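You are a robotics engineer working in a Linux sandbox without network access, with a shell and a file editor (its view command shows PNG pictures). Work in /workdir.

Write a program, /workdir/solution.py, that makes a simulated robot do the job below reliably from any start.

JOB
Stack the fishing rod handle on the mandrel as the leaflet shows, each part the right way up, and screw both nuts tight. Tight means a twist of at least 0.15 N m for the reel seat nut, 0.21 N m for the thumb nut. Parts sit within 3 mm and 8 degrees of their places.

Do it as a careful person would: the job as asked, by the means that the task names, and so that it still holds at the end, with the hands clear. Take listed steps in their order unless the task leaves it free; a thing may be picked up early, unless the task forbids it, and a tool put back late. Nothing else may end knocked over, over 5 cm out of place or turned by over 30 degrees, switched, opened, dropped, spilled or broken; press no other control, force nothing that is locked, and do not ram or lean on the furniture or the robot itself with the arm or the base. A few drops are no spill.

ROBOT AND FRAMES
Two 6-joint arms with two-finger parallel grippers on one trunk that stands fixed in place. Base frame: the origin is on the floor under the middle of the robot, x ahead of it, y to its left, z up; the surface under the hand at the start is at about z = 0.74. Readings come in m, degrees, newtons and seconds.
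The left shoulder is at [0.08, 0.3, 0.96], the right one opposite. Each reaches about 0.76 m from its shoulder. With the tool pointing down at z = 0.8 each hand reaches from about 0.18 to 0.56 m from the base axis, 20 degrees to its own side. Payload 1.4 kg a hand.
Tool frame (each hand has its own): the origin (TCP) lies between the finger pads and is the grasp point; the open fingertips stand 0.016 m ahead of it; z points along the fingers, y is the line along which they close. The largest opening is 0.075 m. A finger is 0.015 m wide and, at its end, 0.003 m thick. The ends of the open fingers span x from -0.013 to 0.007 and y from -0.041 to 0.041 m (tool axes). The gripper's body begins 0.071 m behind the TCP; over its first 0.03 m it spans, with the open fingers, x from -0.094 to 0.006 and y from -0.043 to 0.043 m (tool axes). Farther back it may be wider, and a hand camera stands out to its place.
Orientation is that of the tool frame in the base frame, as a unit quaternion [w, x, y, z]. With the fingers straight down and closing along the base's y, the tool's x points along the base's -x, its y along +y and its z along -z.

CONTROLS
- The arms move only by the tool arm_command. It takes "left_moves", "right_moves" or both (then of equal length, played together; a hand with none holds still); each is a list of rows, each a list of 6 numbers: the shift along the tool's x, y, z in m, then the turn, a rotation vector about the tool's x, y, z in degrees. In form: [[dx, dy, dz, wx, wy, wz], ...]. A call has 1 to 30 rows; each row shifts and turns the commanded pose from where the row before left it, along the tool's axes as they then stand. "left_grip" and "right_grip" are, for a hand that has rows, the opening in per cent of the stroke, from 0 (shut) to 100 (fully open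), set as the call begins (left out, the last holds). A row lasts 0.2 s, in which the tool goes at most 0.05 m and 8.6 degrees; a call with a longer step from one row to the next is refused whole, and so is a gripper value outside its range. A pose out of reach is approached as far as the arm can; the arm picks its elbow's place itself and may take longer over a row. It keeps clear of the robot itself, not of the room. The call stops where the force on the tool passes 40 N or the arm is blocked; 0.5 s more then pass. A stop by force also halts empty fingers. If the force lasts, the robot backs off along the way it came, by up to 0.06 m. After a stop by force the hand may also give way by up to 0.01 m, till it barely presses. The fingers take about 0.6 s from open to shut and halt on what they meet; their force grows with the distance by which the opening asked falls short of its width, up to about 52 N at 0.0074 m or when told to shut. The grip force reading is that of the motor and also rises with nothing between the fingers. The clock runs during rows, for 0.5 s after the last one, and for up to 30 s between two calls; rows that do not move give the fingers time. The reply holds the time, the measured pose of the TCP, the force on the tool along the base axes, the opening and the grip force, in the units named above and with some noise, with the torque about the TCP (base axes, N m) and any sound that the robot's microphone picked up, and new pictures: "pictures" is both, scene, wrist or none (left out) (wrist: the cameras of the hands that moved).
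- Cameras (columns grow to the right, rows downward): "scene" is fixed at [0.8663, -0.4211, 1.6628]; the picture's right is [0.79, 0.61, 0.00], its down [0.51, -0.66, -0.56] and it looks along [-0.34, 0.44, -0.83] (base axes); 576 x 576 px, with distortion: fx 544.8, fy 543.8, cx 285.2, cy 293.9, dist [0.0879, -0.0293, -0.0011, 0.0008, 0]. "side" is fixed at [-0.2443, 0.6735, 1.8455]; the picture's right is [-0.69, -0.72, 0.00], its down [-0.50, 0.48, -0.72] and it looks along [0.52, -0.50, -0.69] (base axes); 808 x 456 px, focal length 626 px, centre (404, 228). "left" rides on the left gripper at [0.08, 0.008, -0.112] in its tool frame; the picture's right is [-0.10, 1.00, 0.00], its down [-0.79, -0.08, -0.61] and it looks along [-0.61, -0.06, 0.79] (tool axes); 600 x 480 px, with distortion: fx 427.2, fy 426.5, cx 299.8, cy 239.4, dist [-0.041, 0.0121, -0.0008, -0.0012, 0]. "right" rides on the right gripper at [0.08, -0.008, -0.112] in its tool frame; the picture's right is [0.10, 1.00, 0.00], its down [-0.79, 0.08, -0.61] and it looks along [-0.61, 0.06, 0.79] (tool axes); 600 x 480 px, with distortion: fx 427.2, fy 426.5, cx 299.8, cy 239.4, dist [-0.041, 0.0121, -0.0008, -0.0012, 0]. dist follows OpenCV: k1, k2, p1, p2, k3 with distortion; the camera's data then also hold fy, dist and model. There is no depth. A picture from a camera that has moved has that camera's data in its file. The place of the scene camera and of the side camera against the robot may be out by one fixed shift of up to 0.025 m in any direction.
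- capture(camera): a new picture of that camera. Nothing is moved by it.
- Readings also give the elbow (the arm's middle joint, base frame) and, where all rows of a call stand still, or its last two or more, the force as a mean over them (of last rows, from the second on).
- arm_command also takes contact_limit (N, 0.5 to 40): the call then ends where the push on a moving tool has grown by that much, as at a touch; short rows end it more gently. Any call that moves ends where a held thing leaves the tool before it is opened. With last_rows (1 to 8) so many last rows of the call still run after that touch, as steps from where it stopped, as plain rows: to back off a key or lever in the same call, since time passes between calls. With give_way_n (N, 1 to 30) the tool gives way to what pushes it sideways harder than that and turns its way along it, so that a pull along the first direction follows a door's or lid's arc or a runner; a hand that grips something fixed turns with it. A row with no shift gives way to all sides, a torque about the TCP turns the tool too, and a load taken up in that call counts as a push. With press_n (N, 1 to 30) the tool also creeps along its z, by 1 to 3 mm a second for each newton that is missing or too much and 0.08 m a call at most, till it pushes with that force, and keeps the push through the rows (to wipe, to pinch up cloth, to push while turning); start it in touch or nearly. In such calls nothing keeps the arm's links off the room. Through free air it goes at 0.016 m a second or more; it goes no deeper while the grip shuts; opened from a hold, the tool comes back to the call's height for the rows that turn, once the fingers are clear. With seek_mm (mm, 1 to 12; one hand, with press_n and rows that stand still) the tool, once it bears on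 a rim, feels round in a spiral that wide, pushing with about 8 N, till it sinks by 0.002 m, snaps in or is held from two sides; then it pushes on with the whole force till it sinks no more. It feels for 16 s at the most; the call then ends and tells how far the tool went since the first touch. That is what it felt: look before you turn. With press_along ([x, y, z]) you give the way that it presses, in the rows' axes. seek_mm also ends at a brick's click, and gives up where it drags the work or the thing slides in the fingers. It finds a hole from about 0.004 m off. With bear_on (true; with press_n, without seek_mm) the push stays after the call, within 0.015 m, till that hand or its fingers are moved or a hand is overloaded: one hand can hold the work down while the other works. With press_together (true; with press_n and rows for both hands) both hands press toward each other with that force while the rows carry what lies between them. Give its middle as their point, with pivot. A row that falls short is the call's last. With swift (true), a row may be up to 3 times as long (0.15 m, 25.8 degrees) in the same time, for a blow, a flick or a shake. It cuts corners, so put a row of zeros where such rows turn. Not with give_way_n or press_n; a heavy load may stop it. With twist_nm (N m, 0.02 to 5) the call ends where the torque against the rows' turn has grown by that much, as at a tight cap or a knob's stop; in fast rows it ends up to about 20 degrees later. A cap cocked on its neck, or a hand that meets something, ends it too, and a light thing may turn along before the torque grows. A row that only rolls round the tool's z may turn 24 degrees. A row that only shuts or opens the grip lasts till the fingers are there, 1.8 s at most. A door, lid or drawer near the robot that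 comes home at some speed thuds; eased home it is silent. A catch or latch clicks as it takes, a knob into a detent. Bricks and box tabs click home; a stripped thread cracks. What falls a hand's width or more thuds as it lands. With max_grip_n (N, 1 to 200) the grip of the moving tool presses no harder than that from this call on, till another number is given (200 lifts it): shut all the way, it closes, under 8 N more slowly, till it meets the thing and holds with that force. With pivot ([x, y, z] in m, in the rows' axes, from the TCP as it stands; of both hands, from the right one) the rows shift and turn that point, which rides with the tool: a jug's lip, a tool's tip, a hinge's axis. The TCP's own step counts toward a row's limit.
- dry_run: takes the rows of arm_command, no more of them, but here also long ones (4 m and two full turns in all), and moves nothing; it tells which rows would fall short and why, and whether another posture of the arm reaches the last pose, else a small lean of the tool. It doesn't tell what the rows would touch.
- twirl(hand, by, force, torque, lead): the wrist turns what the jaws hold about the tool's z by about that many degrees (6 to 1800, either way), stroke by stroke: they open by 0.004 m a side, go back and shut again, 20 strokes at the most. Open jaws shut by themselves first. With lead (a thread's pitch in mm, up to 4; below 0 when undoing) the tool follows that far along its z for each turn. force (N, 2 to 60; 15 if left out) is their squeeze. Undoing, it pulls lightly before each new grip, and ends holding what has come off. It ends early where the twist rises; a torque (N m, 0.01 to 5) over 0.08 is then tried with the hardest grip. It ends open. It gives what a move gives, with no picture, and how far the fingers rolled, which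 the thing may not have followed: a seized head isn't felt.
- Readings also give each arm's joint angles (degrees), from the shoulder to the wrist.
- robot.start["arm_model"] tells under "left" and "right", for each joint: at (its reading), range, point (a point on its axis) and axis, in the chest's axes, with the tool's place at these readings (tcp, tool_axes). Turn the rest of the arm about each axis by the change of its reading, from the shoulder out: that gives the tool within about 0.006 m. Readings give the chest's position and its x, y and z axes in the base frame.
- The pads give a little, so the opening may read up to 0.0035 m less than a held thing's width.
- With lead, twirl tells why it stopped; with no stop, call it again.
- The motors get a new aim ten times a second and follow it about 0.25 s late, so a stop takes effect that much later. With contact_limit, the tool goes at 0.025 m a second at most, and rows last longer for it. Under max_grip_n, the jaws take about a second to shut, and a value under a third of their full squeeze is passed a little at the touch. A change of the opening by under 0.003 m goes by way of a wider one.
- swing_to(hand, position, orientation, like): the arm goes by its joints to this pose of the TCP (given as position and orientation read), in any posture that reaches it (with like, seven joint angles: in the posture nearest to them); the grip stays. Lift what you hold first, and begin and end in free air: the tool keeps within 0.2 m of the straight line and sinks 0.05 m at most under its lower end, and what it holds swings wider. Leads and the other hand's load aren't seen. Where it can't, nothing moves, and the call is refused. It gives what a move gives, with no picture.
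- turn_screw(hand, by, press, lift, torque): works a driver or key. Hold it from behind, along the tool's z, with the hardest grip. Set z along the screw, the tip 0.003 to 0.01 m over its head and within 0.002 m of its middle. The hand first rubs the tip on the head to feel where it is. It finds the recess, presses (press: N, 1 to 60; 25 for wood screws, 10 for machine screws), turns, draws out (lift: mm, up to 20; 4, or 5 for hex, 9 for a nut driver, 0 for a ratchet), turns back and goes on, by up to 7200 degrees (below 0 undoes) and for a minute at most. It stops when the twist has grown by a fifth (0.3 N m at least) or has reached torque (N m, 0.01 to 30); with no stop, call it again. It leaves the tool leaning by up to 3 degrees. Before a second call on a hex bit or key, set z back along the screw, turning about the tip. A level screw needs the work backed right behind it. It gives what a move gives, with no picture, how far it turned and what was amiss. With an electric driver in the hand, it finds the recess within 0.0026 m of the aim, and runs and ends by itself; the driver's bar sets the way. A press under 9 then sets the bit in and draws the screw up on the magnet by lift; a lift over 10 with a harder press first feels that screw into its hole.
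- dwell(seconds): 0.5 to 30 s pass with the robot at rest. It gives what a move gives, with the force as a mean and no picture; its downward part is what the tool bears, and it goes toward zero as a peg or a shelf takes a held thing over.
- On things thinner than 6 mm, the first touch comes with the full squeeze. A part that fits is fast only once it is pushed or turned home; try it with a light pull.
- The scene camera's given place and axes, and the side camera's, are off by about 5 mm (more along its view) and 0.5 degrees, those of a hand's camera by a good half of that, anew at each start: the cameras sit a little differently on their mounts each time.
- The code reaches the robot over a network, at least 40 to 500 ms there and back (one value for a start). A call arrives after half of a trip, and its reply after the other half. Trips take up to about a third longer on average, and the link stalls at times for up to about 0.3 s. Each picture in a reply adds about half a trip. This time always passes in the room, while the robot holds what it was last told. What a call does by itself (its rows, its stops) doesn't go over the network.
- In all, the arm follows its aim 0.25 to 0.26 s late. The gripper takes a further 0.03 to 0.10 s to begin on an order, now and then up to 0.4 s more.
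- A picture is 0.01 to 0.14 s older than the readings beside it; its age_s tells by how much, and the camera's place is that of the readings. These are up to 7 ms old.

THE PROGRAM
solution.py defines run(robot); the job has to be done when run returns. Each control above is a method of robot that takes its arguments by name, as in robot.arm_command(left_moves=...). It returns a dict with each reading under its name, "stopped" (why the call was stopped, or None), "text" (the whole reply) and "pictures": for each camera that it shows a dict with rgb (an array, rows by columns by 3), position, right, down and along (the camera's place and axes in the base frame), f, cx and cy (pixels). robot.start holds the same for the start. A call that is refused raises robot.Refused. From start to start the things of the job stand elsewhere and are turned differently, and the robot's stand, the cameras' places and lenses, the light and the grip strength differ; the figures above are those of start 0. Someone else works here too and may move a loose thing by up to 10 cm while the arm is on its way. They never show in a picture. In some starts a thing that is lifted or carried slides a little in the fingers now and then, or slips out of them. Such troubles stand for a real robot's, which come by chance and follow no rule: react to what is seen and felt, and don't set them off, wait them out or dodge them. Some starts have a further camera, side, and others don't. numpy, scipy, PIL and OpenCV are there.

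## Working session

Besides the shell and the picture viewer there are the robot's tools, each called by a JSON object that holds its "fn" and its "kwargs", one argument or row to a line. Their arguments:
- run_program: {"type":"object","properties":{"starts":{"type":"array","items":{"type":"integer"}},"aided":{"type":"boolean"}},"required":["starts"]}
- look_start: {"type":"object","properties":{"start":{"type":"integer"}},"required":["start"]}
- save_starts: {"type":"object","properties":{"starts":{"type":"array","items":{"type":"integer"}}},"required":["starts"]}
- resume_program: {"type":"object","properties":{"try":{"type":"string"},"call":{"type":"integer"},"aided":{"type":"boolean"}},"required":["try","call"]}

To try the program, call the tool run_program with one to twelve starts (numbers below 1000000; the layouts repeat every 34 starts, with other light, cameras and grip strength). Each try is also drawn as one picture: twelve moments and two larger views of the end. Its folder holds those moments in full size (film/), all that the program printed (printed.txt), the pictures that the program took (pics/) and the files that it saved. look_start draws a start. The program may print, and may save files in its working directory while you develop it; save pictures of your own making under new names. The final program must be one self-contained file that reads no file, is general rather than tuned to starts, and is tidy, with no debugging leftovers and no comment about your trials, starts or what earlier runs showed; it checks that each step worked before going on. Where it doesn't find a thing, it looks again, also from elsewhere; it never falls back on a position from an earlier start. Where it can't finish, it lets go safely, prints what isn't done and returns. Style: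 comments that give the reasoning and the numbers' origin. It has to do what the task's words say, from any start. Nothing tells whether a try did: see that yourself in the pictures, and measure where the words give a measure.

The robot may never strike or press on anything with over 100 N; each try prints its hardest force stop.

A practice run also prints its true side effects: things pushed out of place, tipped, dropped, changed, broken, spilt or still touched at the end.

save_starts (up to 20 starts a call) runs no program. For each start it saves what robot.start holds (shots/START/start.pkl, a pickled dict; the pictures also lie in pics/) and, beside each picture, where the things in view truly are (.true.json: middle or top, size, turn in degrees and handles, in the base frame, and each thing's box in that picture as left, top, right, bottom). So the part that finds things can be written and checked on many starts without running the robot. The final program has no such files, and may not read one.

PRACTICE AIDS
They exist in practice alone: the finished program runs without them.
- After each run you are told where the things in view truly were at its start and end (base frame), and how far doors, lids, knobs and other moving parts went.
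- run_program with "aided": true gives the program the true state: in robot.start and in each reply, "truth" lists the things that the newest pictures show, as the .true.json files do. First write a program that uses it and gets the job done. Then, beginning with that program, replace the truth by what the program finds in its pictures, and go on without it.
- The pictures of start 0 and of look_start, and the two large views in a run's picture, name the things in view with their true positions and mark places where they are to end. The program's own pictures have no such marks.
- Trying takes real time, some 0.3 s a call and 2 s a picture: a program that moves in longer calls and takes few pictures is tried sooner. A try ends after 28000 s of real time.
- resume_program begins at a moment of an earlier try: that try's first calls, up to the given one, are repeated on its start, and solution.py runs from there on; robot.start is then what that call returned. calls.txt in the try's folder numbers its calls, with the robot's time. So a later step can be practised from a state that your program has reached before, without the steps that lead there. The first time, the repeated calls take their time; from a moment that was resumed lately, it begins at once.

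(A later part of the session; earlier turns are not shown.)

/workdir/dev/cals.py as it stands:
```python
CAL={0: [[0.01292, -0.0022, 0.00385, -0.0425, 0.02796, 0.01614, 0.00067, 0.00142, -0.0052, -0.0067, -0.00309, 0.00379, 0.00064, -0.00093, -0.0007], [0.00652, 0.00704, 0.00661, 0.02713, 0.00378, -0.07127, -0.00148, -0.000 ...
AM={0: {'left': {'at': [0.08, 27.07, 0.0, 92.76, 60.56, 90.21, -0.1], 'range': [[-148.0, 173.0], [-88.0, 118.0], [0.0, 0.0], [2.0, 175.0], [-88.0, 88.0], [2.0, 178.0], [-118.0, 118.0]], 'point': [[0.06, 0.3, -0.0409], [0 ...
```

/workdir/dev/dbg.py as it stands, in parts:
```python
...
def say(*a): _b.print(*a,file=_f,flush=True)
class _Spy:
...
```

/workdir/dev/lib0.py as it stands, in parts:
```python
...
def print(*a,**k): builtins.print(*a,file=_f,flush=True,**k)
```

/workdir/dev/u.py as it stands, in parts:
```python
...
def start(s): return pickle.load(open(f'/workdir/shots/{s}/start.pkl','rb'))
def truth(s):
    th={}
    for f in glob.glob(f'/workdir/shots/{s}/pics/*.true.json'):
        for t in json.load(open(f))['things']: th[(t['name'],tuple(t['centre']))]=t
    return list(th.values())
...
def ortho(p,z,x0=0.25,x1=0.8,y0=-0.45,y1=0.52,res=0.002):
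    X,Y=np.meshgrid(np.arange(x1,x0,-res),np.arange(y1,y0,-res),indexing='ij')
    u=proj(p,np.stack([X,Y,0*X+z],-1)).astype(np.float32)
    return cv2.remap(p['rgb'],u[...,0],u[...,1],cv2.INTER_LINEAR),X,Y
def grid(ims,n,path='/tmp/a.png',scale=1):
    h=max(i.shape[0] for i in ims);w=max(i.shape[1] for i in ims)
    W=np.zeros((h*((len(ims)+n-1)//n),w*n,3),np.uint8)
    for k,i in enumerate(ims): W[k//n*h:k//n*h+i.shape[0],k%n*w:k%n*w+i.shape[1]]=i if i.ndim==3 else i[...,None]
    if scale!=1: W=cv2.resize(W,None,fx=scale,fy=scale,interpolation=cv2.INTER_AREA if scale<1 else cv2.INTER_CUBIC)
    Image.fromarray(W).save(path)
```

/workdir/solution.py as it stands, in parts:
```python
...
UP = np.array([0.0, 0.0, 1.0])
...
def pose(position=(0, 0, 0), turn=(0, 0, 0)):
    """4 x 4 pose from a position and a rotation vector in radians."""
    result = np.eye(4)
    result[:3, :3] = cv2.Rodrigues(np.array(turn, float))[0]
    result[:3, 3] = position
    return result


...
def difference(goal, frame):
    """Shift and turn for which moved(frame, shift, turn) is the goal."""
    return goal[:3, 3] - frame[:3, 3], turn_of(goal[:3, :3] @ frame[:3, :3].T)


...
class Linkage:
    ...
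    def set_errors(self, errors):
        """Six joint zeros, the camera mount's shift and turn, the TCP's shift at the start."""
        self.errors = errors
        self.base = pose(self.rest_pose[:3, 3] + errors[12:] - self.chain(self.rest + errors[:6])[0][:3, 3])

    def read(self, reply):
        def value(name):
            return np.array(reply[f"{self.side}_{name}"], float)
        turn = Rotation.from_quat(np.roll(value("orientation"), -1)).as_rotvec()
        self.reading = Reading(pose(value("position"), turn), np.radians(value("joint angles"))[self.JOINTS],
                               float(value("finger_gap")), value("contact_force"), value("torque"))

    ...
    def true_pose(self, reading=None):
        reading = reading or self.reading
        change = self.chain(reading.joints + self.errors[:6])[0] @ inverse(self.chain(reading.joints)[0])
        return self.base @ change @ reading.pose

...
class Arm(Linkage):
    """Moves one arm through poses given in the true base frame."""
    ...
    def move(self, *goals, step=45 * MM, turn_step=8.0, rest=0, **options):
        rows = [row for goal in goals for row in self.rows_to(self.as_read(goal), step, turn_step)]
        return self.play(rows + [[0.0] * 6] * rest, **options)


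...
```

```bash
cd /workdir && cat dev/dbg.py dev/cals.py dev/u.py dev/g.py dev/e5.py dev/e7.py dev/e8.py dev/e9.py
```

```text
import pickle as _pickle, time as _time, builtins as _b
np.set_printoptions(precision=1,suppress=True,linewidth=200)
_f=open('out.txt','w'); _LOG=[]
def say(*a): _b.print(*a,file=_f,flush=True)
class _Spy:
    def __init__(s,r): s.r=r; s.start=r.start; s.Refused=r.Refused; s.n=0; s.t0=_time.time(); s.f=open('log.pkl','wb'); s.note('start',{},r.start)
    def note(s,name,kw,rep):
        q=dict(rep); q['pictures']={c:{**p,'rgb':cv2.imencode('.png',np.asarray(p['rgb']))[1]} for c,p in rep.get('pictures',{}).items()}
        _pickle.dump((name,kw,q),s.f); s.f.flush()
    def __getattr__(s,name):
        def call(**kw):
            rep=getattr(s.r,name)(**kw); s.n+=1; s.note(name,kw,rep)
            o=f'  #{s.n} {name[:3]} t{rep.get("time_s",0):.0f}/{_time.time()-s.t0:.0f}'
            for k in('left','right'):
                if k+'_moves' in kw and k+'_position' in rep: o+=f" {k[0].upper()}{len(kw[k+'_moves'])} {np.array(rep[k+'_position'])*1e3} F{np.array(rep[k+'_contact_force'])} Tz{rep[k+'_torque'][2]} g{rep[k+'_finger_gap']*1e3:.1f}/{rep[k+'_finger_force']:.0f}"
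            extra=[l for l in rep['text'].split('\n') if not l.startswith(('time_s','left_','right_','chest','left joints','right joints','pictures','truth','taken','stops so far'))]
            say(o,*rep.get('pictures',{}),*extra)
            return rep
        return call
CAL={0: [[0.01292, -0.0022, 0.00385, -0.0425, 0.02796, 0.01614, 0.00067, 0.00142, -0.0052, -0.0067, -0.00309, 0.00379, 0.00064, -0.00093, -0.0007], [0.00652, 0.00704, 0.00661, 0.02713, 0.00378, -0.07127, -0.00148, -0.00017, -0.00073, 0.00289, -0.00042, -0.00305, 0.00143, -5e-05, -0.0018]], 3: [[-0.00138, 0.01093, 0.01216, 0.04, -0.01322, 0.00494, -0.00146, 0.00357, -0.00497, -0.0047, -0.00276, 0.00444, 0.00099, 0.0001, -0.00117], [0.00047, 0.01095, 0.00491, -0.05988, -0.00752, 0.06777, -0.00026, 0.00556, -0.0001, -0.00265, -0.0101, -0.0056, 0.00143, -0.00179, -0.00095]], 4: [[-0.00956, 0.0046, 0.02033, -0.02667, -0.02978, 0.0376, -0.00288, 0.00379, 0.00333, 0.00023, 0.00566, 0.00175, 0.00291, 0.00059, 0.00173], [0.01344, 0.02217, -0.00199, 0.00303, 0.01, 0.03303, -0.00371, -0.00299, -0.00364, 0.00221, 0.00052, -0.00532, 0.00359, 0.00132, -0.00225]], 8: [[0.008, 0.01056, -0.01336, -0.03615, 0.00035, 0.04806, -0.00468, 0.00081, -0.00404, -0.00013, 0.00405, -0.00071, 0.0003, -0.00033, -0.00211], [0.00462, 0.00998, 0.01163, 0.022, 0.00496, 0.07531, -0.00019, 0.00036, -0.00301, 0.00846, -0.00094, -0.02951, 0.00215, 0.00028, 0.0019]]}
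AM={0: {'left': {'at': [0.08, 27.07, 0.0, 92.76, 60.56, 90.21, -0.1], 'range': [[-148.0, 173.0], [-88.0, 118.0], [0.0, 0.0], [2.0, 175.0], [-88.0, 88.0], [2.0, 178.0], [-118.0, 118.0]], 'point': [[0.06, 0.3, -0.0409], [0.08, 0.2999, 0.0], [0.08, 0.2999, 0.0], [0.2001, 0.2998, 0.2351], [0.4425, 0.2994, 0.1652], [0.4815, 0.2994, 0.091], [0.4418, 0.2996, 0.056]], 'axis': [[0.0, 0.0, -1.0], [0.0014, 1.0, 0.0], [0.0, 0.0, 0.0], [0.0014, 1.0, 0.0], [0.0014, 1.0, 0.0], [1.0, -0.0014, -0.0069], [0.0069, -0.0037, 1.0]], 'slides': [False, False, False, False, False, False, False], 'tcp': [0.3969, 0.3002, -0.0747], 'tool_axes': [[-1.0, 0.0031, 0.0069], [0.0032, 1.0, 0.0037], [-0.0069, 0.0037, -1.0]]}, 'right': {'at': [0.06, 27.15, 0.0, 92.77, 59.88, 90.23, -0.11], 'range': [[-148.0, 173.0], [-88.0, 118.0], [0.0, 0.0], [2.0, 175.0], [-88.0, 88.0], [2.0, 178.0], [-118.0, 118.0]], 'point': [[0.06, -0.3, -0.0409], [0.08, -0.3, 0.0], [0.08, -0.3, 0.0], [0.2005, -0.2998, 0.2349], [0.4428, -0.2996, 0.1647], [0.4825, -0.2996, 0.0909], [0.4431, -0.2998, 0.0554]], 'axis': [[0.0, 0.0, 1.0], [-0.001, 1.0, 0.0], [0.0, 0.0, 0.0], [-0.001, 1.0, 0.0], [-0.001, 1.0, 0.0], [-1.0, -0.001, -0.0035], [0.0035, -0.0041, -1.0]], 'slides': [False, False, False, False, False, False, False], 'tcp': [0.3996, -0.3004, -0.0757], 'tool_axes': [[-1.0, -0.003, -0.0035], [-0.0029, 1.0, -0.0041], [0.0035, -0.0041, -1.0]]}}, 8: {'left': {'at': [-0.09, 27.01, 0.0, 92.54, 60.85, 89.74, -0.17], 'range': [[-148.0, 173.0], [-88.0, 118.0], [0.0, 0.0], [2.0, 175.0], [-88.0, 88.0], [2.0, 178.0], [-118.0, 118.0]], 'point': [[0.06, 0.3, -0.0409], [0.08, 0.3, 0.0], [0.08, 0.3, 0.0], [0.1999, 0.3002, 0.2352], [0.4426, 0.3006, 0.1666], [0.4816, 0.3007, 0.0923], [0.4419, 0.3004, 0.0573]], 'axis': [[0.0, 0.0, -1.0], [-0.0016, 1.0,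 0.0], [0.0, 0.0, 0.0], [-0.0016, 1.0, 0.0], [-0.0016, 1.0, 0.0], [1.0, 0.0016, -0.007], [0.007, 0.0045, 1.0]], 'slides': [False, False, False, False, False, False, False], 'tcp': [0.3969, 0.2999, -0.0734], 'tool_axes': [[-1.0, 0.0014, 0.007], [0.0014, 1.0, -0.0045], [-0.007, -0.0045, -1.0]]}, 'right': {'at': [0.08, 27.16, 0.0, 92.75, 59.89, 90.17, -0.11], 'range': [[-148.0, 173.0], [-88.0, 118.0], [0.0, 0.0], [2.0, 175.0], [-88.0, 88.0], [2.0, 178.0], [-118.0, 118.0]], 'point': [[0.06, -0.3, -0.0409], [0.08, -0.2999, 0.0], [0.08, -0.2999, 0.0], [0.2005, -0.2998, 0.2349], [0.4428, -0.2995, 0.1647], [0.4825, -0.2994, 0.0908], [0.4432, -0.2996, 0.0554]], 'axis': [[0.0, 0.0, 1.0], [-0.0013, 1.0, 0.0], [0.0, 0.0, 0.0], [-0.0013, 1.0, 0.0], [-0.0013, 1.0, 0.0], [-1.0, -0.0013, -0.0034], [0.0034, -0.0029, -1.0]], 'slides': [False, False, False, False, False, False, False], 'tcp': [0.3996, -0.3001, -0.0757], 'tool_axes': [[-1.0, -0.0032, -0.0034], [-0.0032, 1.0, -0.003], [0.0034, -0.0029, -1.0]]}}}
import json,glob,numpy as np,pickle,cv2
from scipy.optimize import least_squares
from scipy.spatial.transform import Rotation as Ro
from PIL import Image
np.set_printoptions(precision=3,suppress=True,linewidth=200)
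def start(s): return pickle.load(open(f'/workdir/shots/{s}/start.pkl','rb'))
def truth(s):
    th={}
    for f in glob.glob(f'/workdir/shots/{s}/pics/*.true.json'):
        for t in json.load(open(f))['things']: th[(t['name'],tuple(t['centre']))]=t
    return list(th.values())
def proj(p,P):
    R=np.array([p['right'],p['down'],p['along']]).T
    q=(np.asarray(P,float)-p['position'])@R
    x=q[...,0]/q[...,2];y=q[...,1]/q[...,2]
    k1,k2,p1,p2,k3=p.get('dist',np.zeros(5)); r=x*x+y*y; g=1+k1*r+k2*r*r+k3*r**3
    return np.stack([p['f']*(x*g+2*p1*x*y+p2*(r+2*x*x))+p['cx'],p.get('fy',p['f'])*(y*g+p1*(r+2*y*y)+2*p2*x*y)+p['cy']],-1)
def ortho(p,z,x0=0.25,x1=0.8,y0=-0.45,y1=0.52,res=0.002):
    X,Y=np.meshgrid(np.arange(x1,x0,-res),np.arange(y1,y0,-res),indexing='ij')
    u=proj(p,np.stack([X,Y,0*X+z],-1)).astype(np.float32)
    return cv2.remap(p['rgb'],u[...,0],u[...,1],cv2.INTER_LINEAR),X,Y
def grid(ims,n,path='/tmp/a.png',scale=1):
    h=max(i.shape[0] for i in ims);w=max(i.shape[1] for i in ims)
    W=np.zeros((h*((len(ims)+n-1)//n),w*n,3),np.uint8)
    for k,i in enumerate(ims): W[k//n*h:k//n*h+i.shape[0],k%n*w:k%n*w+i.shape[1]]=i if i.ndim==3 else i[...,None]
    if scale!=1: W=cv2.resize(W,None,fx=scale,fy=scale,interpolation=cv2.INTER_AREA if scale<1 else cv2.INTER_CUBIC)
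    Image.fromarray(W).save(path)
import sys; sys.path.insert(0,'/workdir/dev')
from u import *
d=sys.argv[1]; d=sorted(glob.glob('/workdir/runs/*'))[-1] if d=='-' else glob.glob(f'/workdir/runs/{int(d):03d}*')[0]
n=int(sys.argv[2]); sc=float(sys.argv[3])
fs=[f for k in sys.argv[4:] for f in sorted(glob.glob(f'{d}/pics/{int(k):03d}_*.png'))] if len(sys.argv)>4 else [f for f in sorted(glob.glob(f'{d}/pics/*.png')) if '/000_' not in f]
print([f.split('/')[-1] for f in fs])
grid([np.array(Image.open(f).convert('RGB'))[:480,:600] for f in fs],n,scale=sc)
M=np.array([0.5,0.060,1.026])
def grasp(foot,yaw,tilt,low):
    t=np.radians(tilt)
    return tool_pose(np.array(foot)-0.007*heading(yaw)+UP*(low*MM+0.016*np.cos(t)+0.0055*np.sin(t)),yaw,tilt)
def run(robot):
    s=8
    robot.start['arm_model']=AM[s]
    robot=_Spy(robot); L,R=A=[Arm(robot,'left'),Arm(robot,'right')]
    for a,e in zip(A,CAL[s]): a.set_errors(np.array(e))
    def tr(r,n): return ([(t['centre'],t['yaw'],t['tilt']) for t in r['truth'] if t['name']==n]+[None])[0]
    c=np.array(tr(robot.start,'reel seat nut')[0]); g0=moved(R.true_pose(),np.r_[M[:2]-c[:2],0]); y0=R.bearing(M)
    gl=grasp([*M[:2],.878],-78,88,1)
    L.move(moved(gl,-.08*heading(-78)+UP*.03),moved(gl,-.05*heading(-78)),gap=.05,rest=1)
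    L.move(gl,step=.01,rest=1,pictures='wrist')
    L.move(rest=1,gap=0)
    def about(g,d): return pose(M,UP*np.radians(d-y0))@pose(-M)@g
    def look(t,r):
        say('R',t,tr(r,'reel seat nut'),tr(r,'reel seat'),round(R.true_pose()[2,3]*1e3,1),R.reading.torque*100,L.reading.torque*100); return tr(r,'reel seat nut')[0][2]
    R.move(moved(g0,-UP*.008),step=.002); h=R.true_pose()
    z=look('wig',R.move(*[R.pushing(h,-2.5*UP+1.5*heading(y0+p)) for p in range(180,180+720,60)],R.pushing(h,-2.5*UP),pictures='wrist'))
    at=y0
    for k in range(22):
        g=moved(g0,UP*(z-c[2]))
        r=R.move(*[R.pushing(about(g,d),-2.5*UP*(k<1)) for d in np.arange(at,9.9,-7.99)],pictures='wrist'); L.read(r); z=look('turned',r)
        R.move(about(g,10),gap=.034,rest=1) 
        g=moved(g0,UP*(z-c[2]))
        R.move(*[about(g,d) for d in np.arange(10,90.1,7.99)]); at=90
        R.move(rest=1,gap=0,max_grip_n=12)
M=np.array([0.5,0.060,1.026])
def run(robot):
    s=0 if robot.start['time_s']<100 else 8
    robot.start['arm_model']=AM[s]
    robot=_Spy(robot); L,R=A=[Arm(robot,'left'),Arm(robot,'right')]
    for a,e in zip(A,CAL[s]): a.set_errors(np.array(e))
    def tr(r,n): return ([(t['centre'],t['yaw'],t['tilt']) for t in r['truth'] if t['name']==n]+[None])[0]
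    if s==0:
        c=np.array(tr(robot.start,'dark burl ring')[0]); g0=moved(L.true_pose(),M+UP*.0065-c); y=L.bearing(M); B=np.array([heading(y),heading(y+90),UP])
        for mode in('seek','wig'):
          for dx,dy in[(0,0),(-1.2,0),(1.2,0),(0,1.2),(0,-1.2),(-2.5,0),(2.5,0),(0,2.5),(0,-2.5)]:
                g=moved(g0,np.array([dx,dy,0])@B*MM)
                def rel(): return f'{B@difference(L.true_pose(),g0)[0]*1e3} F{B@L.reading.force}'
                c=moved(g,UP*.003)
                for i in range(4):
                    L.move(c); e=difference(moved(g,UP*.003),L.true_pose())[0]
                    if np.linalg.norm(e[:2])<.0005: break
                    c=moved(c,e*.7)
                o=f'{i} {B@difference(c,g)[0]*1e3} '+rel()
                if mode=='seek':
                    d=unit(difference(L.pushing(g,-UP),g)[0])@g[:3,:3]
                    r=L.move(rest=2,press_n=4,seek_mm=4,press_along=d.tolist()); o+=' | '+rel(); L.aim=L.reading.pose
                else:
                    c=moved(c,-UP*.005)
                    L.move(c,step=.003); o+=' | '+rel(); 
                    L.move(*[L.pushing(c,-1.5*UP+(0.2+p/1080)*heading(y+p)) for p in range(0,1080,60)],L.pushing(c,-1.5*UP)); o+=' | '+rel()
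                say('R',mode,dx,dy,o); h=L.true_pose(); L.move(h,moved(h,UP*(g[2,3]+.006-h[2,3])),step=.005)
    else:
        g0=R.true_pose()
        def about(g,d): return pose(M,UP*np.radians(d))@pose(-M)@g
        for f in(20,30,45,200):
            R.move(g0,gap=.034,rest=1); R.move(moved(g0,-UP*.002))
            R.move(rest=1,gap=0,max_grip_n=f)
            for d in(-3,-6,-12,-24):
                r=R.move(about(moved(g0,-UP*.002),d),turn_step=3,pictures='wrist'); L.read(r); say('R',f,d,tr(r,'reel seat nut'),tr(r,'reel seat'),R.reading.torque*100,L.reading.torque*100,np.degrees(difference(R.true_pose(),g0)[1]))
ORDER=[('tapered foregrip',0,1.5),('sliding hood',1,1.0),('winding check',1,1.0),('clamp washer',1,-4),('thumb nut',0,3)]
M=np.array([0.5,0.060,1.026])
def grasp(foot,yaw,tilt,low):
    t=np.radians(tilt)
    return tool_pose(np.array(foot)-0.007*heading(yaw)+UP*(low*MM+0.016*np.cos(t)+0.0055*np.sin(t)),yaw,tilt)
def watch(a,z=1.05):
    y=a.bearing(M)+(-35 if a.side=='left' else 35); return tool_pose([*(M-0.10*heading(y))[:2],z],y,45)
def settle(a,g,tol=.0005):
    c=g
    for i in range(4):
        a.move(c,step=.01); e=difference(g,a.true_pose())[0]
        if np.linalg.norm(e)<tol: break
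        c=moved(c,e*.7)
    return c
def run(robot):
    robot=_Spy(robot); A=[Arm(robot,'left'),Arm(robot,'right')]
    bx=[t for t in robot.start['truth'] if t['name']=='butt cap'][0]['centre'][0]
    s={.524:0,.401:3,.371:4,.474:8}[bx]; F={0:8,3:15,4:25,8:50}[s]
    for a,e in zip(A,CAL[s]): a.set_errors(np.array(e))
    TR=robot.start['truth']
    for name,k,low in ORDER:
        a,o=A[k],A[1-k]; sh=SHAPES[name]
        t=[t for t in TR if t['name']==name][0]
        foot=np.array([*t['centre'][:2],t['foot_top_z'][0]]); yaw=a.bearing(foot); tilt=55 if name=='thumb nut' else 50
        if name=='clamp washer': yaw=t['yaw']+90
        say('==',name,foot*1e3,yaw,F)
        g=grasp(foot,yaw,tilt,low); w=2*sh.radius
        if name=='thumb nut': o.move(tool_pose([.4,-.3,.95],0,45))
        a.move(moved(g,UP*.15-.04*heading(yaw)),moved(g,UP*.07-.02*heading(yaw)),gap=w+.02,rest=2,pictures='wrist')
        a.move(moved(g,UP*.02),step=.012,pictures='wrist')
        c=settle(a,moved(g,UP*.004),.001); a.move(moved(c,-UP*.004),pictures='wrist'); say('err',difference(g,a.true_pose())[0]*1e3)
        a.move(rest=1,gap=0,max_grip_n=F)
        r=a.move(moved(g,UP*.04),step=.02,rest=1,pictures='wrist')
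        def held(r): return ([(t['centre'],t['yaw'],t['tilt']) for t in r['truth'] if t['name']==name]+[None])[0]
        say('R lifted',held(r))
        ym=a.bearing(M); over=grasp(M+UP*.005,ym,tilt,low)
        if np.linalg.norm(o.true_pose()[:3,3]-watch(o)[:3,3])>.01: o.move(moved(watch(o),[-.05,.08*(2*k-1),-.02]),watch(o),gap=.075)
        r=a.move(moved(g,UP*.16-.03*heading(yaw)),moved(over,UP*.015-.08*heading(ym)),moved(over,UP*.015),over,rest=2,pictures='wrist')
        t=held(r); say('R over',t); robot.capture(camera=o.side)
        if t is None or t[0][2]<1: a.move(moved(over,-.1*heading(ym))); continue
        goal=moved(a.true_pose(),M+UP*(sh.height/2+.003)-t[0])
        c=moved(settle(a,goal),-UP*.005); h0=goal[2,3]-.003
        a.move(c,step=.003); say('R peck',(a.true_pose()[2,3]-h0)*1e3)
        r=a.move(*[a.pushing(c,-1.5*UP+(0.2+p/1080)*heading(ym+p)) for p in range(0,1080,60)],a.pushing(c,-1.5*UP),pictures='wrist'); say('R wig',(a.true_pose()[2,3]-h0)*1e3,held(r))
        c=moved(c,UP*(a.true_pose()[2,3]-c[2,3]))
        r=a.move(*[a.pushing(c,-2.5*UP+1.0*heading(ym+p)) for p in range(0,720,60)],a.pushing(c,-2.5*UP),pictures='wrist'); say('R wig2',(a.true_pose()[2,3]-h0)*1e3,held(r))
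        if name=='thumb nut': break
        r=a.move(moved(c,-UP*.04),step=.005,pictures='wrist'); say('R down',held(r))
        a.move(rest=3,gap=w+.02)
        a.move(moved(c,-UP*.04-.09*heading(ym)),rest=1)
    def about(g,d): return pose(M,UP*np.radians(d-ym))@pose(-M)@g
    at=ym; z=held(r)[0][2]
    for k in range(12):
        g=moved(goal,UP*(z-M[2]-sh.height/2-.003))
        r=a.move(*[a.pushing(about(g,d),-2.5*UP*(k<1)) for d in np.arange(at,-80.1,-7.5)],pictures='wrist'); say('R turned',held(r),a.reading.torque*100); z=held(r)[0][2]
        if z<.99: break
        a.move(about(g,-80),gap=.042,rest=1) 
        g=moved(goal,UP*(z-M[2]-sh.height/2-.003))
        a.move(*[about(g,d) for d in np.arange(-80,25.1,7.5)]); at=25
        a.move(rest=1,gap=0,max_grip_n=15)
M=np.array([0.5,0.060,0])
POSES=[(.40,.32,.94,0,25),(.36,.30,.90,-10,45),(.30,.30,.90,15,0),(.33,.19,.95,25,25),(.30,.20,.92,-45,5),(.36,.20,.96,-40,28),(.40,.24,.95,-85,20)]
def run(robot):
    robot=_Spy(robot); A=[Arm(robot,'left'),Arm(robot,'right')]
    for a,s in zip(A,(1,-1)):
        for x,y,z,yaw,tilt in POSES: a.move(tool_pose([x,y*s,z],yaw*s,tilt),rest=1,pictures='wrist')
        b=a.bearing(M)
        for d,z in((-40,.87),(-40,1.04),(0,1.04),(40,1.04),(40,.87),(0,.87)):
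            y=b+d*s; a.move(tool_pose(M+UP*z-.09*heading(y),y,50),rest=1,pictures='wrist')
        a.move(tool_pose([.3,.36*s,.95],20*s,20))
```

View /workdir/start0/pics/000_scene.png

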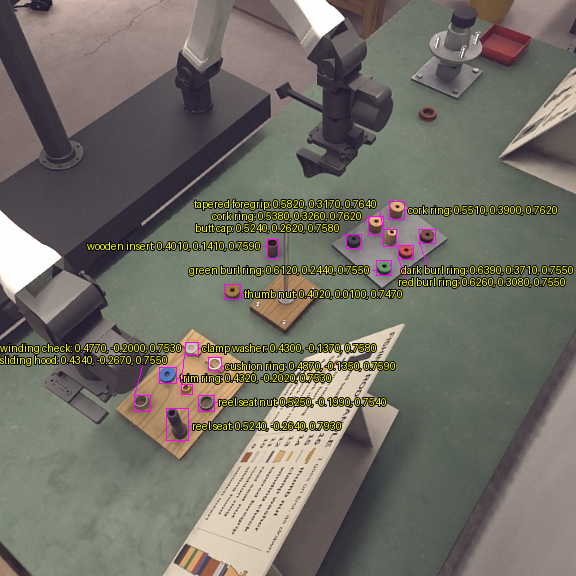

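```bash
cd /workdir && ls shots | wc -l && python3 - <<'E'
import sys; sys.path.insert(0,'dev')
from u import *
print({t['name'] for t in truth(3)}); print(truth(3)[0])
ims=[]
for s in range(34):
    p=start(s)['pictures']['scene']
    ims.append(ortho(p,.749,0.2,0.95,-0.5,0.6,0.004)[0])
grid(ims,6)
E
grep -E "^R" runs/012_start8/out.txt | cut -c1-170 | tail -24; cat runs/012_start8/printed.txt | tail -5 | cut -c1-600; ls runs/012_start8
```

```text
34
{'cork ring', 'clamp washer', 'sliding hood', 'reel seat nut', 'reel seat', 'thumb nut', 'wooden insert', 'butt cap', 'tapered foregrip', 'red burl ring', 'dark burl ring', 'trim ring', 'cushion ring', 'green burl ring', 'winding check'}
{'name': 'butt cap', 'centre': [0.401, 0.268, 0.758], 'size': [0.03, 0.029, 0.018], 'yaw': -100.0, 'tilt': 0, 'foot_top_z': [0.749, 0.767], 'box': [213, 77, 267, 136]}
R wig ([0.499, 0.06, 0.963], -89.0, 1) ([0.5, 0.06, 0.923], 28.0, 1) 973.9 [17. -7.  1.] [-4. -2.  2.]
R turned ([0.499, 0.06, 0.963], -113.0, 1) ([0.5, 0.06, 0.922], 28.0, 1) 972.7 [ 5. -1.  7.] [ 6. 15. -1.]
R turned ([0.499, 0.06, 0.962], 167.0, 1) ([0.5, 0.06, 0.923], 28.0, 1) 974.3 [ 5. -1.  6.] [9. 7. 2.]
R turned ([0.5, 0.06, 0.962], 85.0, 0) ([0.5, 0.06, 0.923], 28.0, 0) 973.9 [ 3. -1.  7.] [ 8.  2. -2.]
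R turned ([0.5, 0.06, 0.961], 11.0, 0) ([0.5, 0.06, 0.923], 28.0, 0) 973.2 [ 5. -2.  1.] [ 6.  6. -2.]
R turned ([0.5, 0.06, 0.961], -61.0, 0) ([0.5, 0.06, 0.923], 28.0, 0) 971.9 [-2. -7.  3.] [ 2. 11. -3.]
R turned ([0.5, 0.06, 0.96], -133.0, 0) ([0.5, 0.06, 0.923], 28.0, 0) 972.3 [9. 1. 1.] [-8.  6. -7.]
R turned ([0.5, 0.06, 0.96], 155.0, 0) ([0.5, 0.06, 0.923], 29.0, 0) 971.1 [-3. -3.  7.] [ 6. 13. -1.]
R turned ([0.5, 0.06, 0.959], 82.0, 0) ([0.5, 0.06, 0.923], 29.0, 0) 970.7 [ 3. -3.  4.] [-7. 11. -3.]
R turned ([0.5, 0.06, 0.959], 11.0, 0) ([0.5, 0.06, 0.923], 29.0, 0) 969.9 [-1. -9.  4.] [ 4. 12. -1.]
R turned ([0.5, 0.06, 0.958], -61.0, 0) ([0.5, 0.06, 0.923], 29.0, 0) 969.9 [-3. -4.  2.] [ 2.  9. -2.]
R turned ([0.5, 0.06, 0.957], -133.0, 0) ([0.5, 0.06, 0.923], 29.0, 0) 968.8 [-5. -2.  5.] [ 7.  6. -3.]
R turned ([0.5, 0.06, 0.957], 155.0, 0) ([0.5, 0.06, 0.923], 29.0, 0) 967.7 [ 2. -2.  6.] [-1.  9. -2.]
R turned ([0.5, 0.06, 0.956], 83.0, 0) ([0.5, 0.06, 0.923], 29.0, 0) 967.3 [11. -3.  7.] [-13.  16.  -3.]
R turned ([0.5, 0.06, 0.956], 11.0, 0) ([0.5, 0.06, 0.923], 29.0, 0) 966.5 [ 3. -5.  5.] [-3. 10. -4.]
R turned ([0.5, 0.06, 0.955], -62.0, 0) ([0.5, 0.06, 0.923], 29.0, 0) 967.6 [-1. -2.  7.] [ 2.  8. -4.]
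R turned ([0.5, 0.06, 0.955], -89.0, 0) ([0.5, 0.06, 0.922], 29.0, 0) 975.7 [ 1.  4. -2.] [-2.  4. -2.]
R turned ([0.5, 0.06, 0.955], -89.0, 0) ([0.5, 0.06, 0.922], 30.0, 0) 975.8 [7. 7. 4.] [-4.  1.  2.]
R turned ([0.5, 0.06, 0.955], -89.0, 0) ([0.5, 0.06, 0.923], 30.0, 0) 964.3 [-1.  5. 19.] [  3.   5. -12.]
R turned ([0.5, 0.06, 0.955], -93.0, 0) ([0.5, 0.06, 0.923], 30.0, 0) 964.4 [ 9. -2.  7.] [-8.  8. -5.]
R turned ([0.5, 0.06, 0.955], -93.0, 0) ([0.5, 0.06, 0.922], 30.0, 0) 962.9 [ 4. -2. 13.] [-3.  8. -8.]
R turned ([0.5, 0.06, 0.955], -93.0, 0) ([0.5, 0.06, 0.922], 30.0, 0) 974.2 [ 1. -3.  1.] [ 1.  6. -1.]
R turned ([0.5, 0.06, 0.955], -95.0, 0) ([0.5, 0.06, 0.923], 30.0, 0) 965.9 [-2.  8.  9.] [  7.   2. -13.]
calls.txt
film
film.png
log.pkl
out.txt
pics
printed.txt
solution.py
```

View /tmp/a.png

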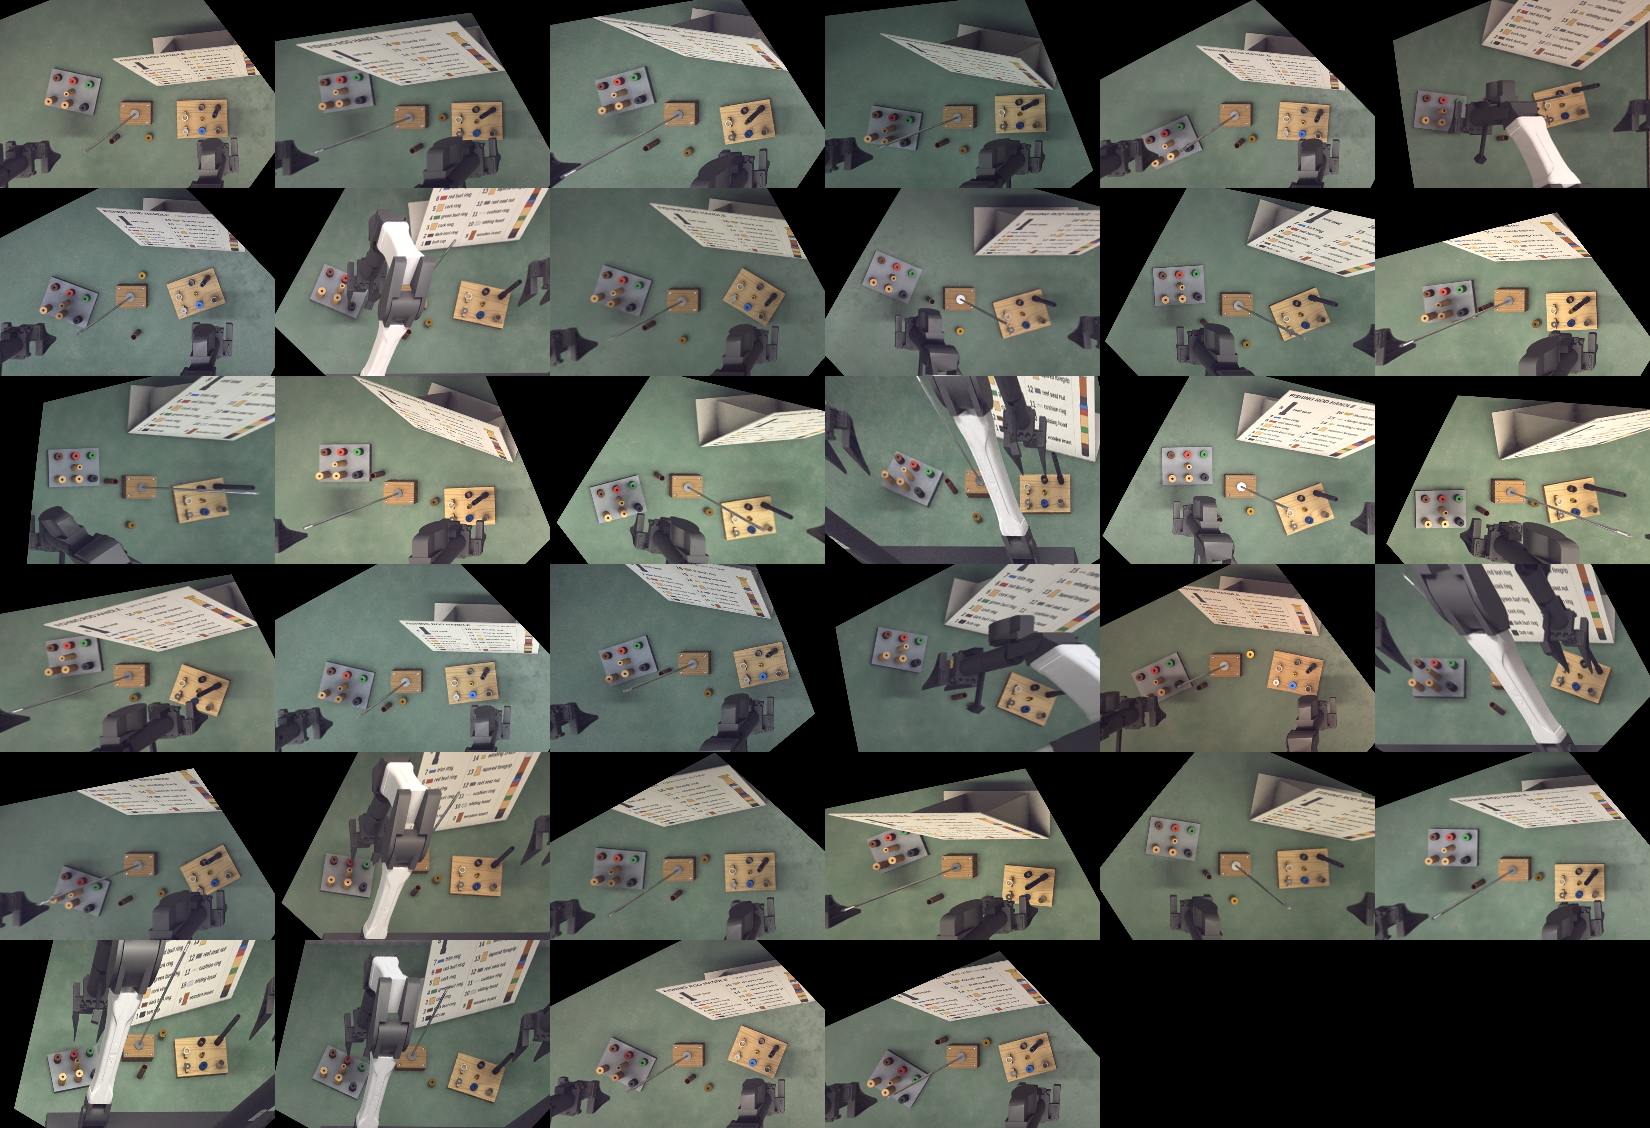

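```bash
cd /workdir && tail -22 runs/012_start8/calls.txt | cut -c1-110; cat > dev/e7.py <<'E'
M=np.array([0.5,0.060,1.026])
def run(robot):
    s=8
    robot.start['arm_model']=AM[s]
    robot=_Spy(robot); L,R=A=[Arm(robot,'left'),Arm(robot,'right')]
    for a,e in zip(A,CAL[s]): a.set_errors(np.array(e))
    def tr(r,n): return ([(t['centre'][2],t['yaw'],t['tilt']) for t in r.get('truth',[]) if t['name']==n]+[None])[0]
    g0=R.true_pose(); g0[2,3]=.9655
    def about(g,d): return pose(M,UP*np.radians(d))@pose(-M)@g
    def tell(t,r,g): L.read(r); say('R',t,tr(r,'reel seat nut'),tr(r,'reel seat'),R.reading.torque*100,L.reading.torque*100,difference(R.true_pose(),g)[0]*1e3,np.degrees(difference(R.true_pose(),g)[1]),R.reading.gap,r['stopped'])
    for f in(15,22,30,42,200):
        R.move(g0,gap=.036,rest=1); g=about(g0,-20); R.move(about(g0,-10),g)
        tell(f'grip {f}',R.move(rest=1,gap=0,max_grip_n=f),g)
        r=R.move(*[about(g,-d) for d in np.arange(5,31,5)],twist_nm=0.15,pictures='wrist'); tell('fast',r,g)
        R.move(g,gap=.036,rest=1); R.aim=R.reading.pose; R.move(g)
        tell(f'grip {f}',R.move(rest=1,gap=0,max_grip_n=f),g)
        for d in(2,4,6,8,12):
            tell(d,R.move(about(g,-d),turn_step=2.1,pictures='wrist' if d==12 else 'none'),g)
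E
cat src/[a-g]_*.py dev/dbg.py dev/cals.py dev/e7.py > solution.py
```

```text
244 507.3 s arm_command
245 508.9 s arm_command
246 512.5 s arm_command
247 513.9 s arm_command
248 518.0 s arm_command
249 519.8 s arm_command
250 524.0 s arm_command
251 525.4 s arm_command
252 529.3 s arm_command
253 531.1 s arm_command
254 534.8 s arm_command
255 536.2 s arm_command
256 539.9 s arm_command
257 541.7 s arm_command
258 545.4 s arm_command
259 546.8 s arm_command
260 550.7 s arm_command
261 552.4 s arm_command
262 556.3 s arm_command
263 557.6 s arm_command
264 561.3 s arm_command
265 563.0 s arm_command
```

{"fn": "resume_program", "kwargs": {
  "try": "012_start8",
  "call": 248,
  "aided": true
}}

```text
start 8: the program ran to its end; ended at 602 s after 60 calls; force stops 0; side effects: rod seat is still touched; rod nut is still touched; picture: runs/016_start8/film.png
truly, at the start (base frame, m): butt cap middle [0.474, 0.261, 0.758], turned -108.0 degrees; dark burl ring middle [0.6, 0.356, 0.755], turned -108.0 degrees; cork ring middle [0.494, 0.322, 0.762], turned -108.0 degrees; green burl ring middle [0.559, 0.233, 0.755], turned -108.0 degrees; cork ring middle [0.514, 0.384, 0.762], turned -108.0 degrees; red burl ring middle [0.58, 0.294, 0.755], turned -108.0 degrees; trim ring middle [0.475, -0.191, 0.753], turned -121.0 degrees; reel seat middle [0.518, -0.294, 0.793], turned -121.0 degrees; wooden insert middle [0.405, 0.189, 0.759], turned -72.0 degrees; sliding hood middle [0.441, -0.247, 0.755], turned -121.0 degrees; cushion ring middle [0.557, -0.165, 0.759], turned -121.0 degrees; tapered foregrip middle [0.537, 0.308, 0.764], turned -108.0 degrees; winding check middle [0.513, -0.215, 0.753], turned -121.0 degrees; clamp washer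 middle [0.509, -0.136, 0.758], turned -121.0 degrees; reel seat nut middle [0.555, -0.239, 0.754], turned -121.0 degrees; thumb nut middle [0.343, 0.064, 0.747], turned -76.0 degrees
truly, at the end (base frame, m): butt cap middle [0.5, 0.06, 0.773], turned -139.0 degrees; dark burl ring middle [0.5, 0.06, 0.788], turned -139.0 degrees; cork ring middle [0.5, 0.06, 0.807], turned -139.0 degrees; green burl ring middle [0.5, 0.06, 0.826], turned -143.0 degrees; cork ring middle [0.5, 0.06, 0.845], turned -143.0 degrees; red burl ring middle [0.5, 0.06, 0.864], turned -140.0 degrees; trim ring middle [0.501, 0.06, 0.874], turned -118.0 degrees; reel seat middle [0.5, 0.06, 0.923], turned 29.0 degrees; wooden insert middle [0.5, 0.06, 0.914], turned -77.0 degrees; sliding hood middle [0.5, 0.06, 0.939], turned -89.0 degrees; cushion ring middle [0.5, 0.06, 0.947], turned -53.0 degrees; tapered foregrip middle [0.537, 0.308, 0.764], turned -108.0 degrees; winding check middle [0.514, -0.216, 0.753], turned -121.0 degrees; clamp washer middle [0.509, -0.137, 0.758], turned -121.0 degrees; reel seat nut middle [0.5, 0.06, 0.955], turned -105.0 degrees; thumb nut middle [0.343, 0.064, 0.747], turned -76.0 degrees
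```

```bash
cd /workdir; grep -E "^R|heard" runs/016_start8/out.txt | cut -c1-230
```

```text
R grip 15 (0.955, -89.0, 0) (0.923, 30.0, 0) [ 3.  0. -3.] [-4.  3.  2.] [-0.4 -0.8 -1.6] [0.2 0.4 0.2] 0.0246 None
R fast (0.955, -90.0, 0) (0.922, 30.0, 0) [ 7.  3. -3.] [-4.  2. -2.] [-1.1 -0.6 -1.6] [  0.1   0.2 -20.1] 0.0242 stopped in row 5 (right hand): the torque grew by the amount asked; the commanded pose is now the measured one
R grip 15 (0.955, -90.0, 0) (0.922, 30.0, 0) [ 2. -7. -2.] [-1.  2.  4.] [ 0.1  0.5 -0.6] [-0.  -0.3  0.1] 0.0248 None
R 2 (0.955, -90.0, 0) (0.922, 30.0, 0) [-3.  2.  9.] [-4.  5. -5.] [-0.3  1.1 -0. ] [ 0.1 -0.1 -1.1] 0.0246 None
R 4 (0.955, -90.0, 0) (0.922, 30.0, 0) [4. 9. 5.] [-1. -6. -1.] [-0.3  1.5 -0.1] [ 0.3 -0.1 -3.1] 0.0246 None
R 6 (0.955, -90.0, 0) (0.922, 30.0, 0) [-3. -1.  1.] [ 0. -1. -2.] [-0.2  1.  -0.4] [ 0.2 -0.1 -5. ] 0.0246 None
R 8 (0.955, -90.0, 0) (0.922, 30.0, 0) [-2.  6.  4.] [ 2. -6.  1.] [-0.2  1.6 -0.2] [ 0.2 -0.3 -7.6] 0.0244 None
R 12 (0.955, -90.0, 0) (0.922, 30.0, 0) [ 2. -3.  0.] [6. 2. 2.] [ 0.5  1.2 -0.3] [  0.2   0.2 -11.5] 0.0242 None
R grip 22 (0.955, -89.0, 0) (0.922, 30.0, 0) [ 1. -2.  0.] [-2.  3.  4.] [-0.4  0.1 -1.6] [-0.3 -0.1  0.3] 0.0246 None
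R fast (0.955, -89.0, 0) (0.922, 30.0, 0) [11.  4. -3.] [-8. -3.  4.] [-0.2  0.2 -1.7] [ -0.1  -0.  -15.2] 0.0238 stopped in row 5 (right hand): the torque grew by the amount asked; the commanded pose is now the measured one
R grip 22 (0.955, -89.0, 0) (0.922, 30.0, 0) [ 4. -8.  0.] [3. 3. 6.] [ 0.4  0.9 -1.6] [-0.5  0.1  0.5] 0.0246 None
R 2 (0.955, -89.0, 0) (0.922, 30.0, 0) [-1.  6.  5.] [-3.  2. -4.] [ 0.3  1.  -1.3] [-0.2  0.1 -1.3] 0.0246 None
R 4 (0.955, -89.0, 0) (0.922, 30.0, 0) [-3. 10.  3.] [-3. -6. -6.] [ 0.1  0.5 -0.8] [-0.1 -0.  -3.1] 0.0246 None
R 6 (0.955, -89.0, 0) (0.922, 30.0, 0) [1. 6. 7.] [-2. -1. -3.] [-0.3  0.7 -1.3] [-0.2  0.1 -5.1] 0.0244 None
R 8 (0.955, -89.0, 0) (0.922, 30.0, 0) [  0. -11.  -9.] [10.  5.  8.] [-0.2  0.2 -1.7] [-0.2 -0.1 -7.4] 0.0244 None
R 12 (0.955, -89.0, 0) (0.922, 30.0, 0) [ 0. -6. -4.] [4. 5. 2.] [ 0.3  0.1 -1.5] [ -0.2   0.2 -11.3] 0.024 None
R grip 30 (0.955, -89.0, 0) (0.923, 30.0, 0) [  1. -14.   0.] [3. 6. 4.] [-0.1 -0.2 -1.3] [-0.2  0.3  0.5] 0.0246 None
R fast (0.955, -86.0, 0) (0.922, 30.0, 0) [ 5. -2. -5.] [-10.   0.   4.] [-0.1 -0.7 -1.7] [-0.4  0.2 -0.9] 0.0244 stopped in row 2 (right hand): the torque grew by the amount asked; the commanded pose is now the measured one
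R grip 30 (0.955, -86.0, 0) (0.922, 30.0, 0) [4. 2. 2.] [-1.  0. -2.] [0.3 0.9 0.4] [ 0.1 -0.5  0.5] 0.0244 None
R 2 (0.955, -87.0, 0) (0.922, 30.0, 0) [-1. -2. 10.] [  0.   4. -10.] [-0.1  1.6  0.5] [ 0.2 -0.6 -0.6] 0.0244 None
R 4 (0.955, -88.0, 0) (0.922, 30.0, 0) [ 0.  1. 11.] [ 5.  3. -7.] [-0.1  1.5  0.5] [ 0.  -0.5 -2.1] 0.0244 None
R 6 (0.955, -88.0, 0) (0.922, 30.0, 0) [-2. -1.  9.] [ 4.  6. -7.] [-0.2  1.3  0.5] [ 0.1 -0.5 -4.2] 0.0244 None
R 8 (0.955, -88.0, 0) (0.922, 30.0, 0) [-3. -2.  7.] [ 4.  8. -7.] [-0.3  0.8  0.8] [ 0.1 -0.4 -6.5] 0.0242 None
R 12 (0.955, -88.0, 0) (0.922, 30.0, 0) [ 0. -2.  5.] [-1. -3.  2.] [0.  1.2 0.8] [  0.5  -0.3 -11. ] 0.0238 None
R grip 42 (0.955, -88.0, 0) (0.923, 30.0, 0) [-5. 11.  7.] [ 5. -9. -7.] [-0.3 -0.3  0.2] [-0.  -0.1  0.6] 0.0244 None
R fast (0.955, -90.0, 1) (0.923, 30.0, 1) [ 8. -2. -2.] [-7. -3.  8.] [ 0.1 -0.4 -0.2] [-0.3 -0.1 -1.6] 0.0244 stopped in row 2 (right hand): the torque grew by the amount asked; the commanded pose is now the measured one
R grip 42 (0.955, -90.0, 1) (0.922, 30.0, 1) [-3. 17.  5.] [ 2. -5. -8.] [ 0.1  0.5 -0.8] [-0.2 -0.6  0.2] 0.0244 None
R 2 (0.955, -91.0, 1) (0.922, 30.0, 1) [ 5.  3. 13.] [  1.   7. -12.] [-0.4  0.9 -1. ] [-0.1 -0.6 -0.7] 0.0244 None
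R 4 (0.955, -93.0, 1) (0.923, 30.0, 1) [-6.  8. 20.] [  7.   9. -18.] [-0.7  1.  -0.5] [ 0.3 -0.8 -2.7] 0.0244 None
R 6 (0.955, -94.0, 1) (0.923, 30.0, 1) [ 2.  5. 23.] [  6.   9. -23.] [-0.6  1.2 -0.8] [-0.1 -0.6 -4.2] 0.0244 None
R 8 (0.955, -96.0, 1) (0.923, 30.0, 1) [-6.  2. 24.] [  7.   8. -23.] [-0.6  0.7 -0.7] [ 0.3 -0.7 -6. ] 0.0244 None
R 12 (0.955, -96.0, 1) (0.922, 30.0, 1) [-6.  4. 20.] [  5.   9. -18.] [-0.8  0.6 -0.7] [  0.2  -0.7 -10. ] 0.0244 None
R grip 200 (0.955, -96.0, 1) (0.923, 30.0, 1) [9. 3. 2.] [-7. -7. -4.] [-1.  -0.9 -2.6] [-0.3 -0.3  0.4] 0.0244 None
R fast (0.955, -98.0, 1) (0.923, 30.0, 1) [12.  0. -9.] [-10.  -6.   5.] [-0.1 -1.3 -2.7] [-0.5 -0.3 -0.9] 0.0242 stopped in row 2 (right hand): the torque grew by the amount asked; the commanded pose is now the measured one
R grip 200 (0.955, -98.0, 1) (0.922, 30.0, 1) [-4. -1.  5.] [-1.  2. -3.] [ 0.2  0.6 -0.9] [-0.1 -0.3  0.3] 0.0242 None
R 2 (0.955, -98.0, 1) (0.922, 30.0, 1) [-12.   4.  29.] [ 10.  18. -25.] [-0.5  1.5 -0.5] [ 0.3 -0.5 -0.3] 0.0242 None
R 4 (0.955, -99.0, 1) (0.923, 30.0, 1) [ 6.  7. 41.] [  1.  18. -40.] [-0.4  1.5 -0.8] [ 0.3 -0.6 -1.6] 0.0242 None
R 6 (0.955, -101.0, 1) (0.923, 29.0, 1) [ 5.  6. 48.] [  7.  13. -40.] [-0.6  1.5 -0.4] [ 0.3 -0.8 -3.8] 0.0242 None
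R 8 (0.955, -103.0, 1) (0.923, 29.0, 1) [ 5. 11. 61.] [  4.  15. -55.] [-0.7  1.7 -0.6] [ 0.3 -0.8 -5.1] 0.0242 None
R 12 (0.955, -105.0, 1) (0.923, 29.0, 1) [11. 10. 73.] [ -2.  19. -62.] [-0.5  1.9 -0.8] [ 0.1 -1.  -9.2] 0.0244 None
```

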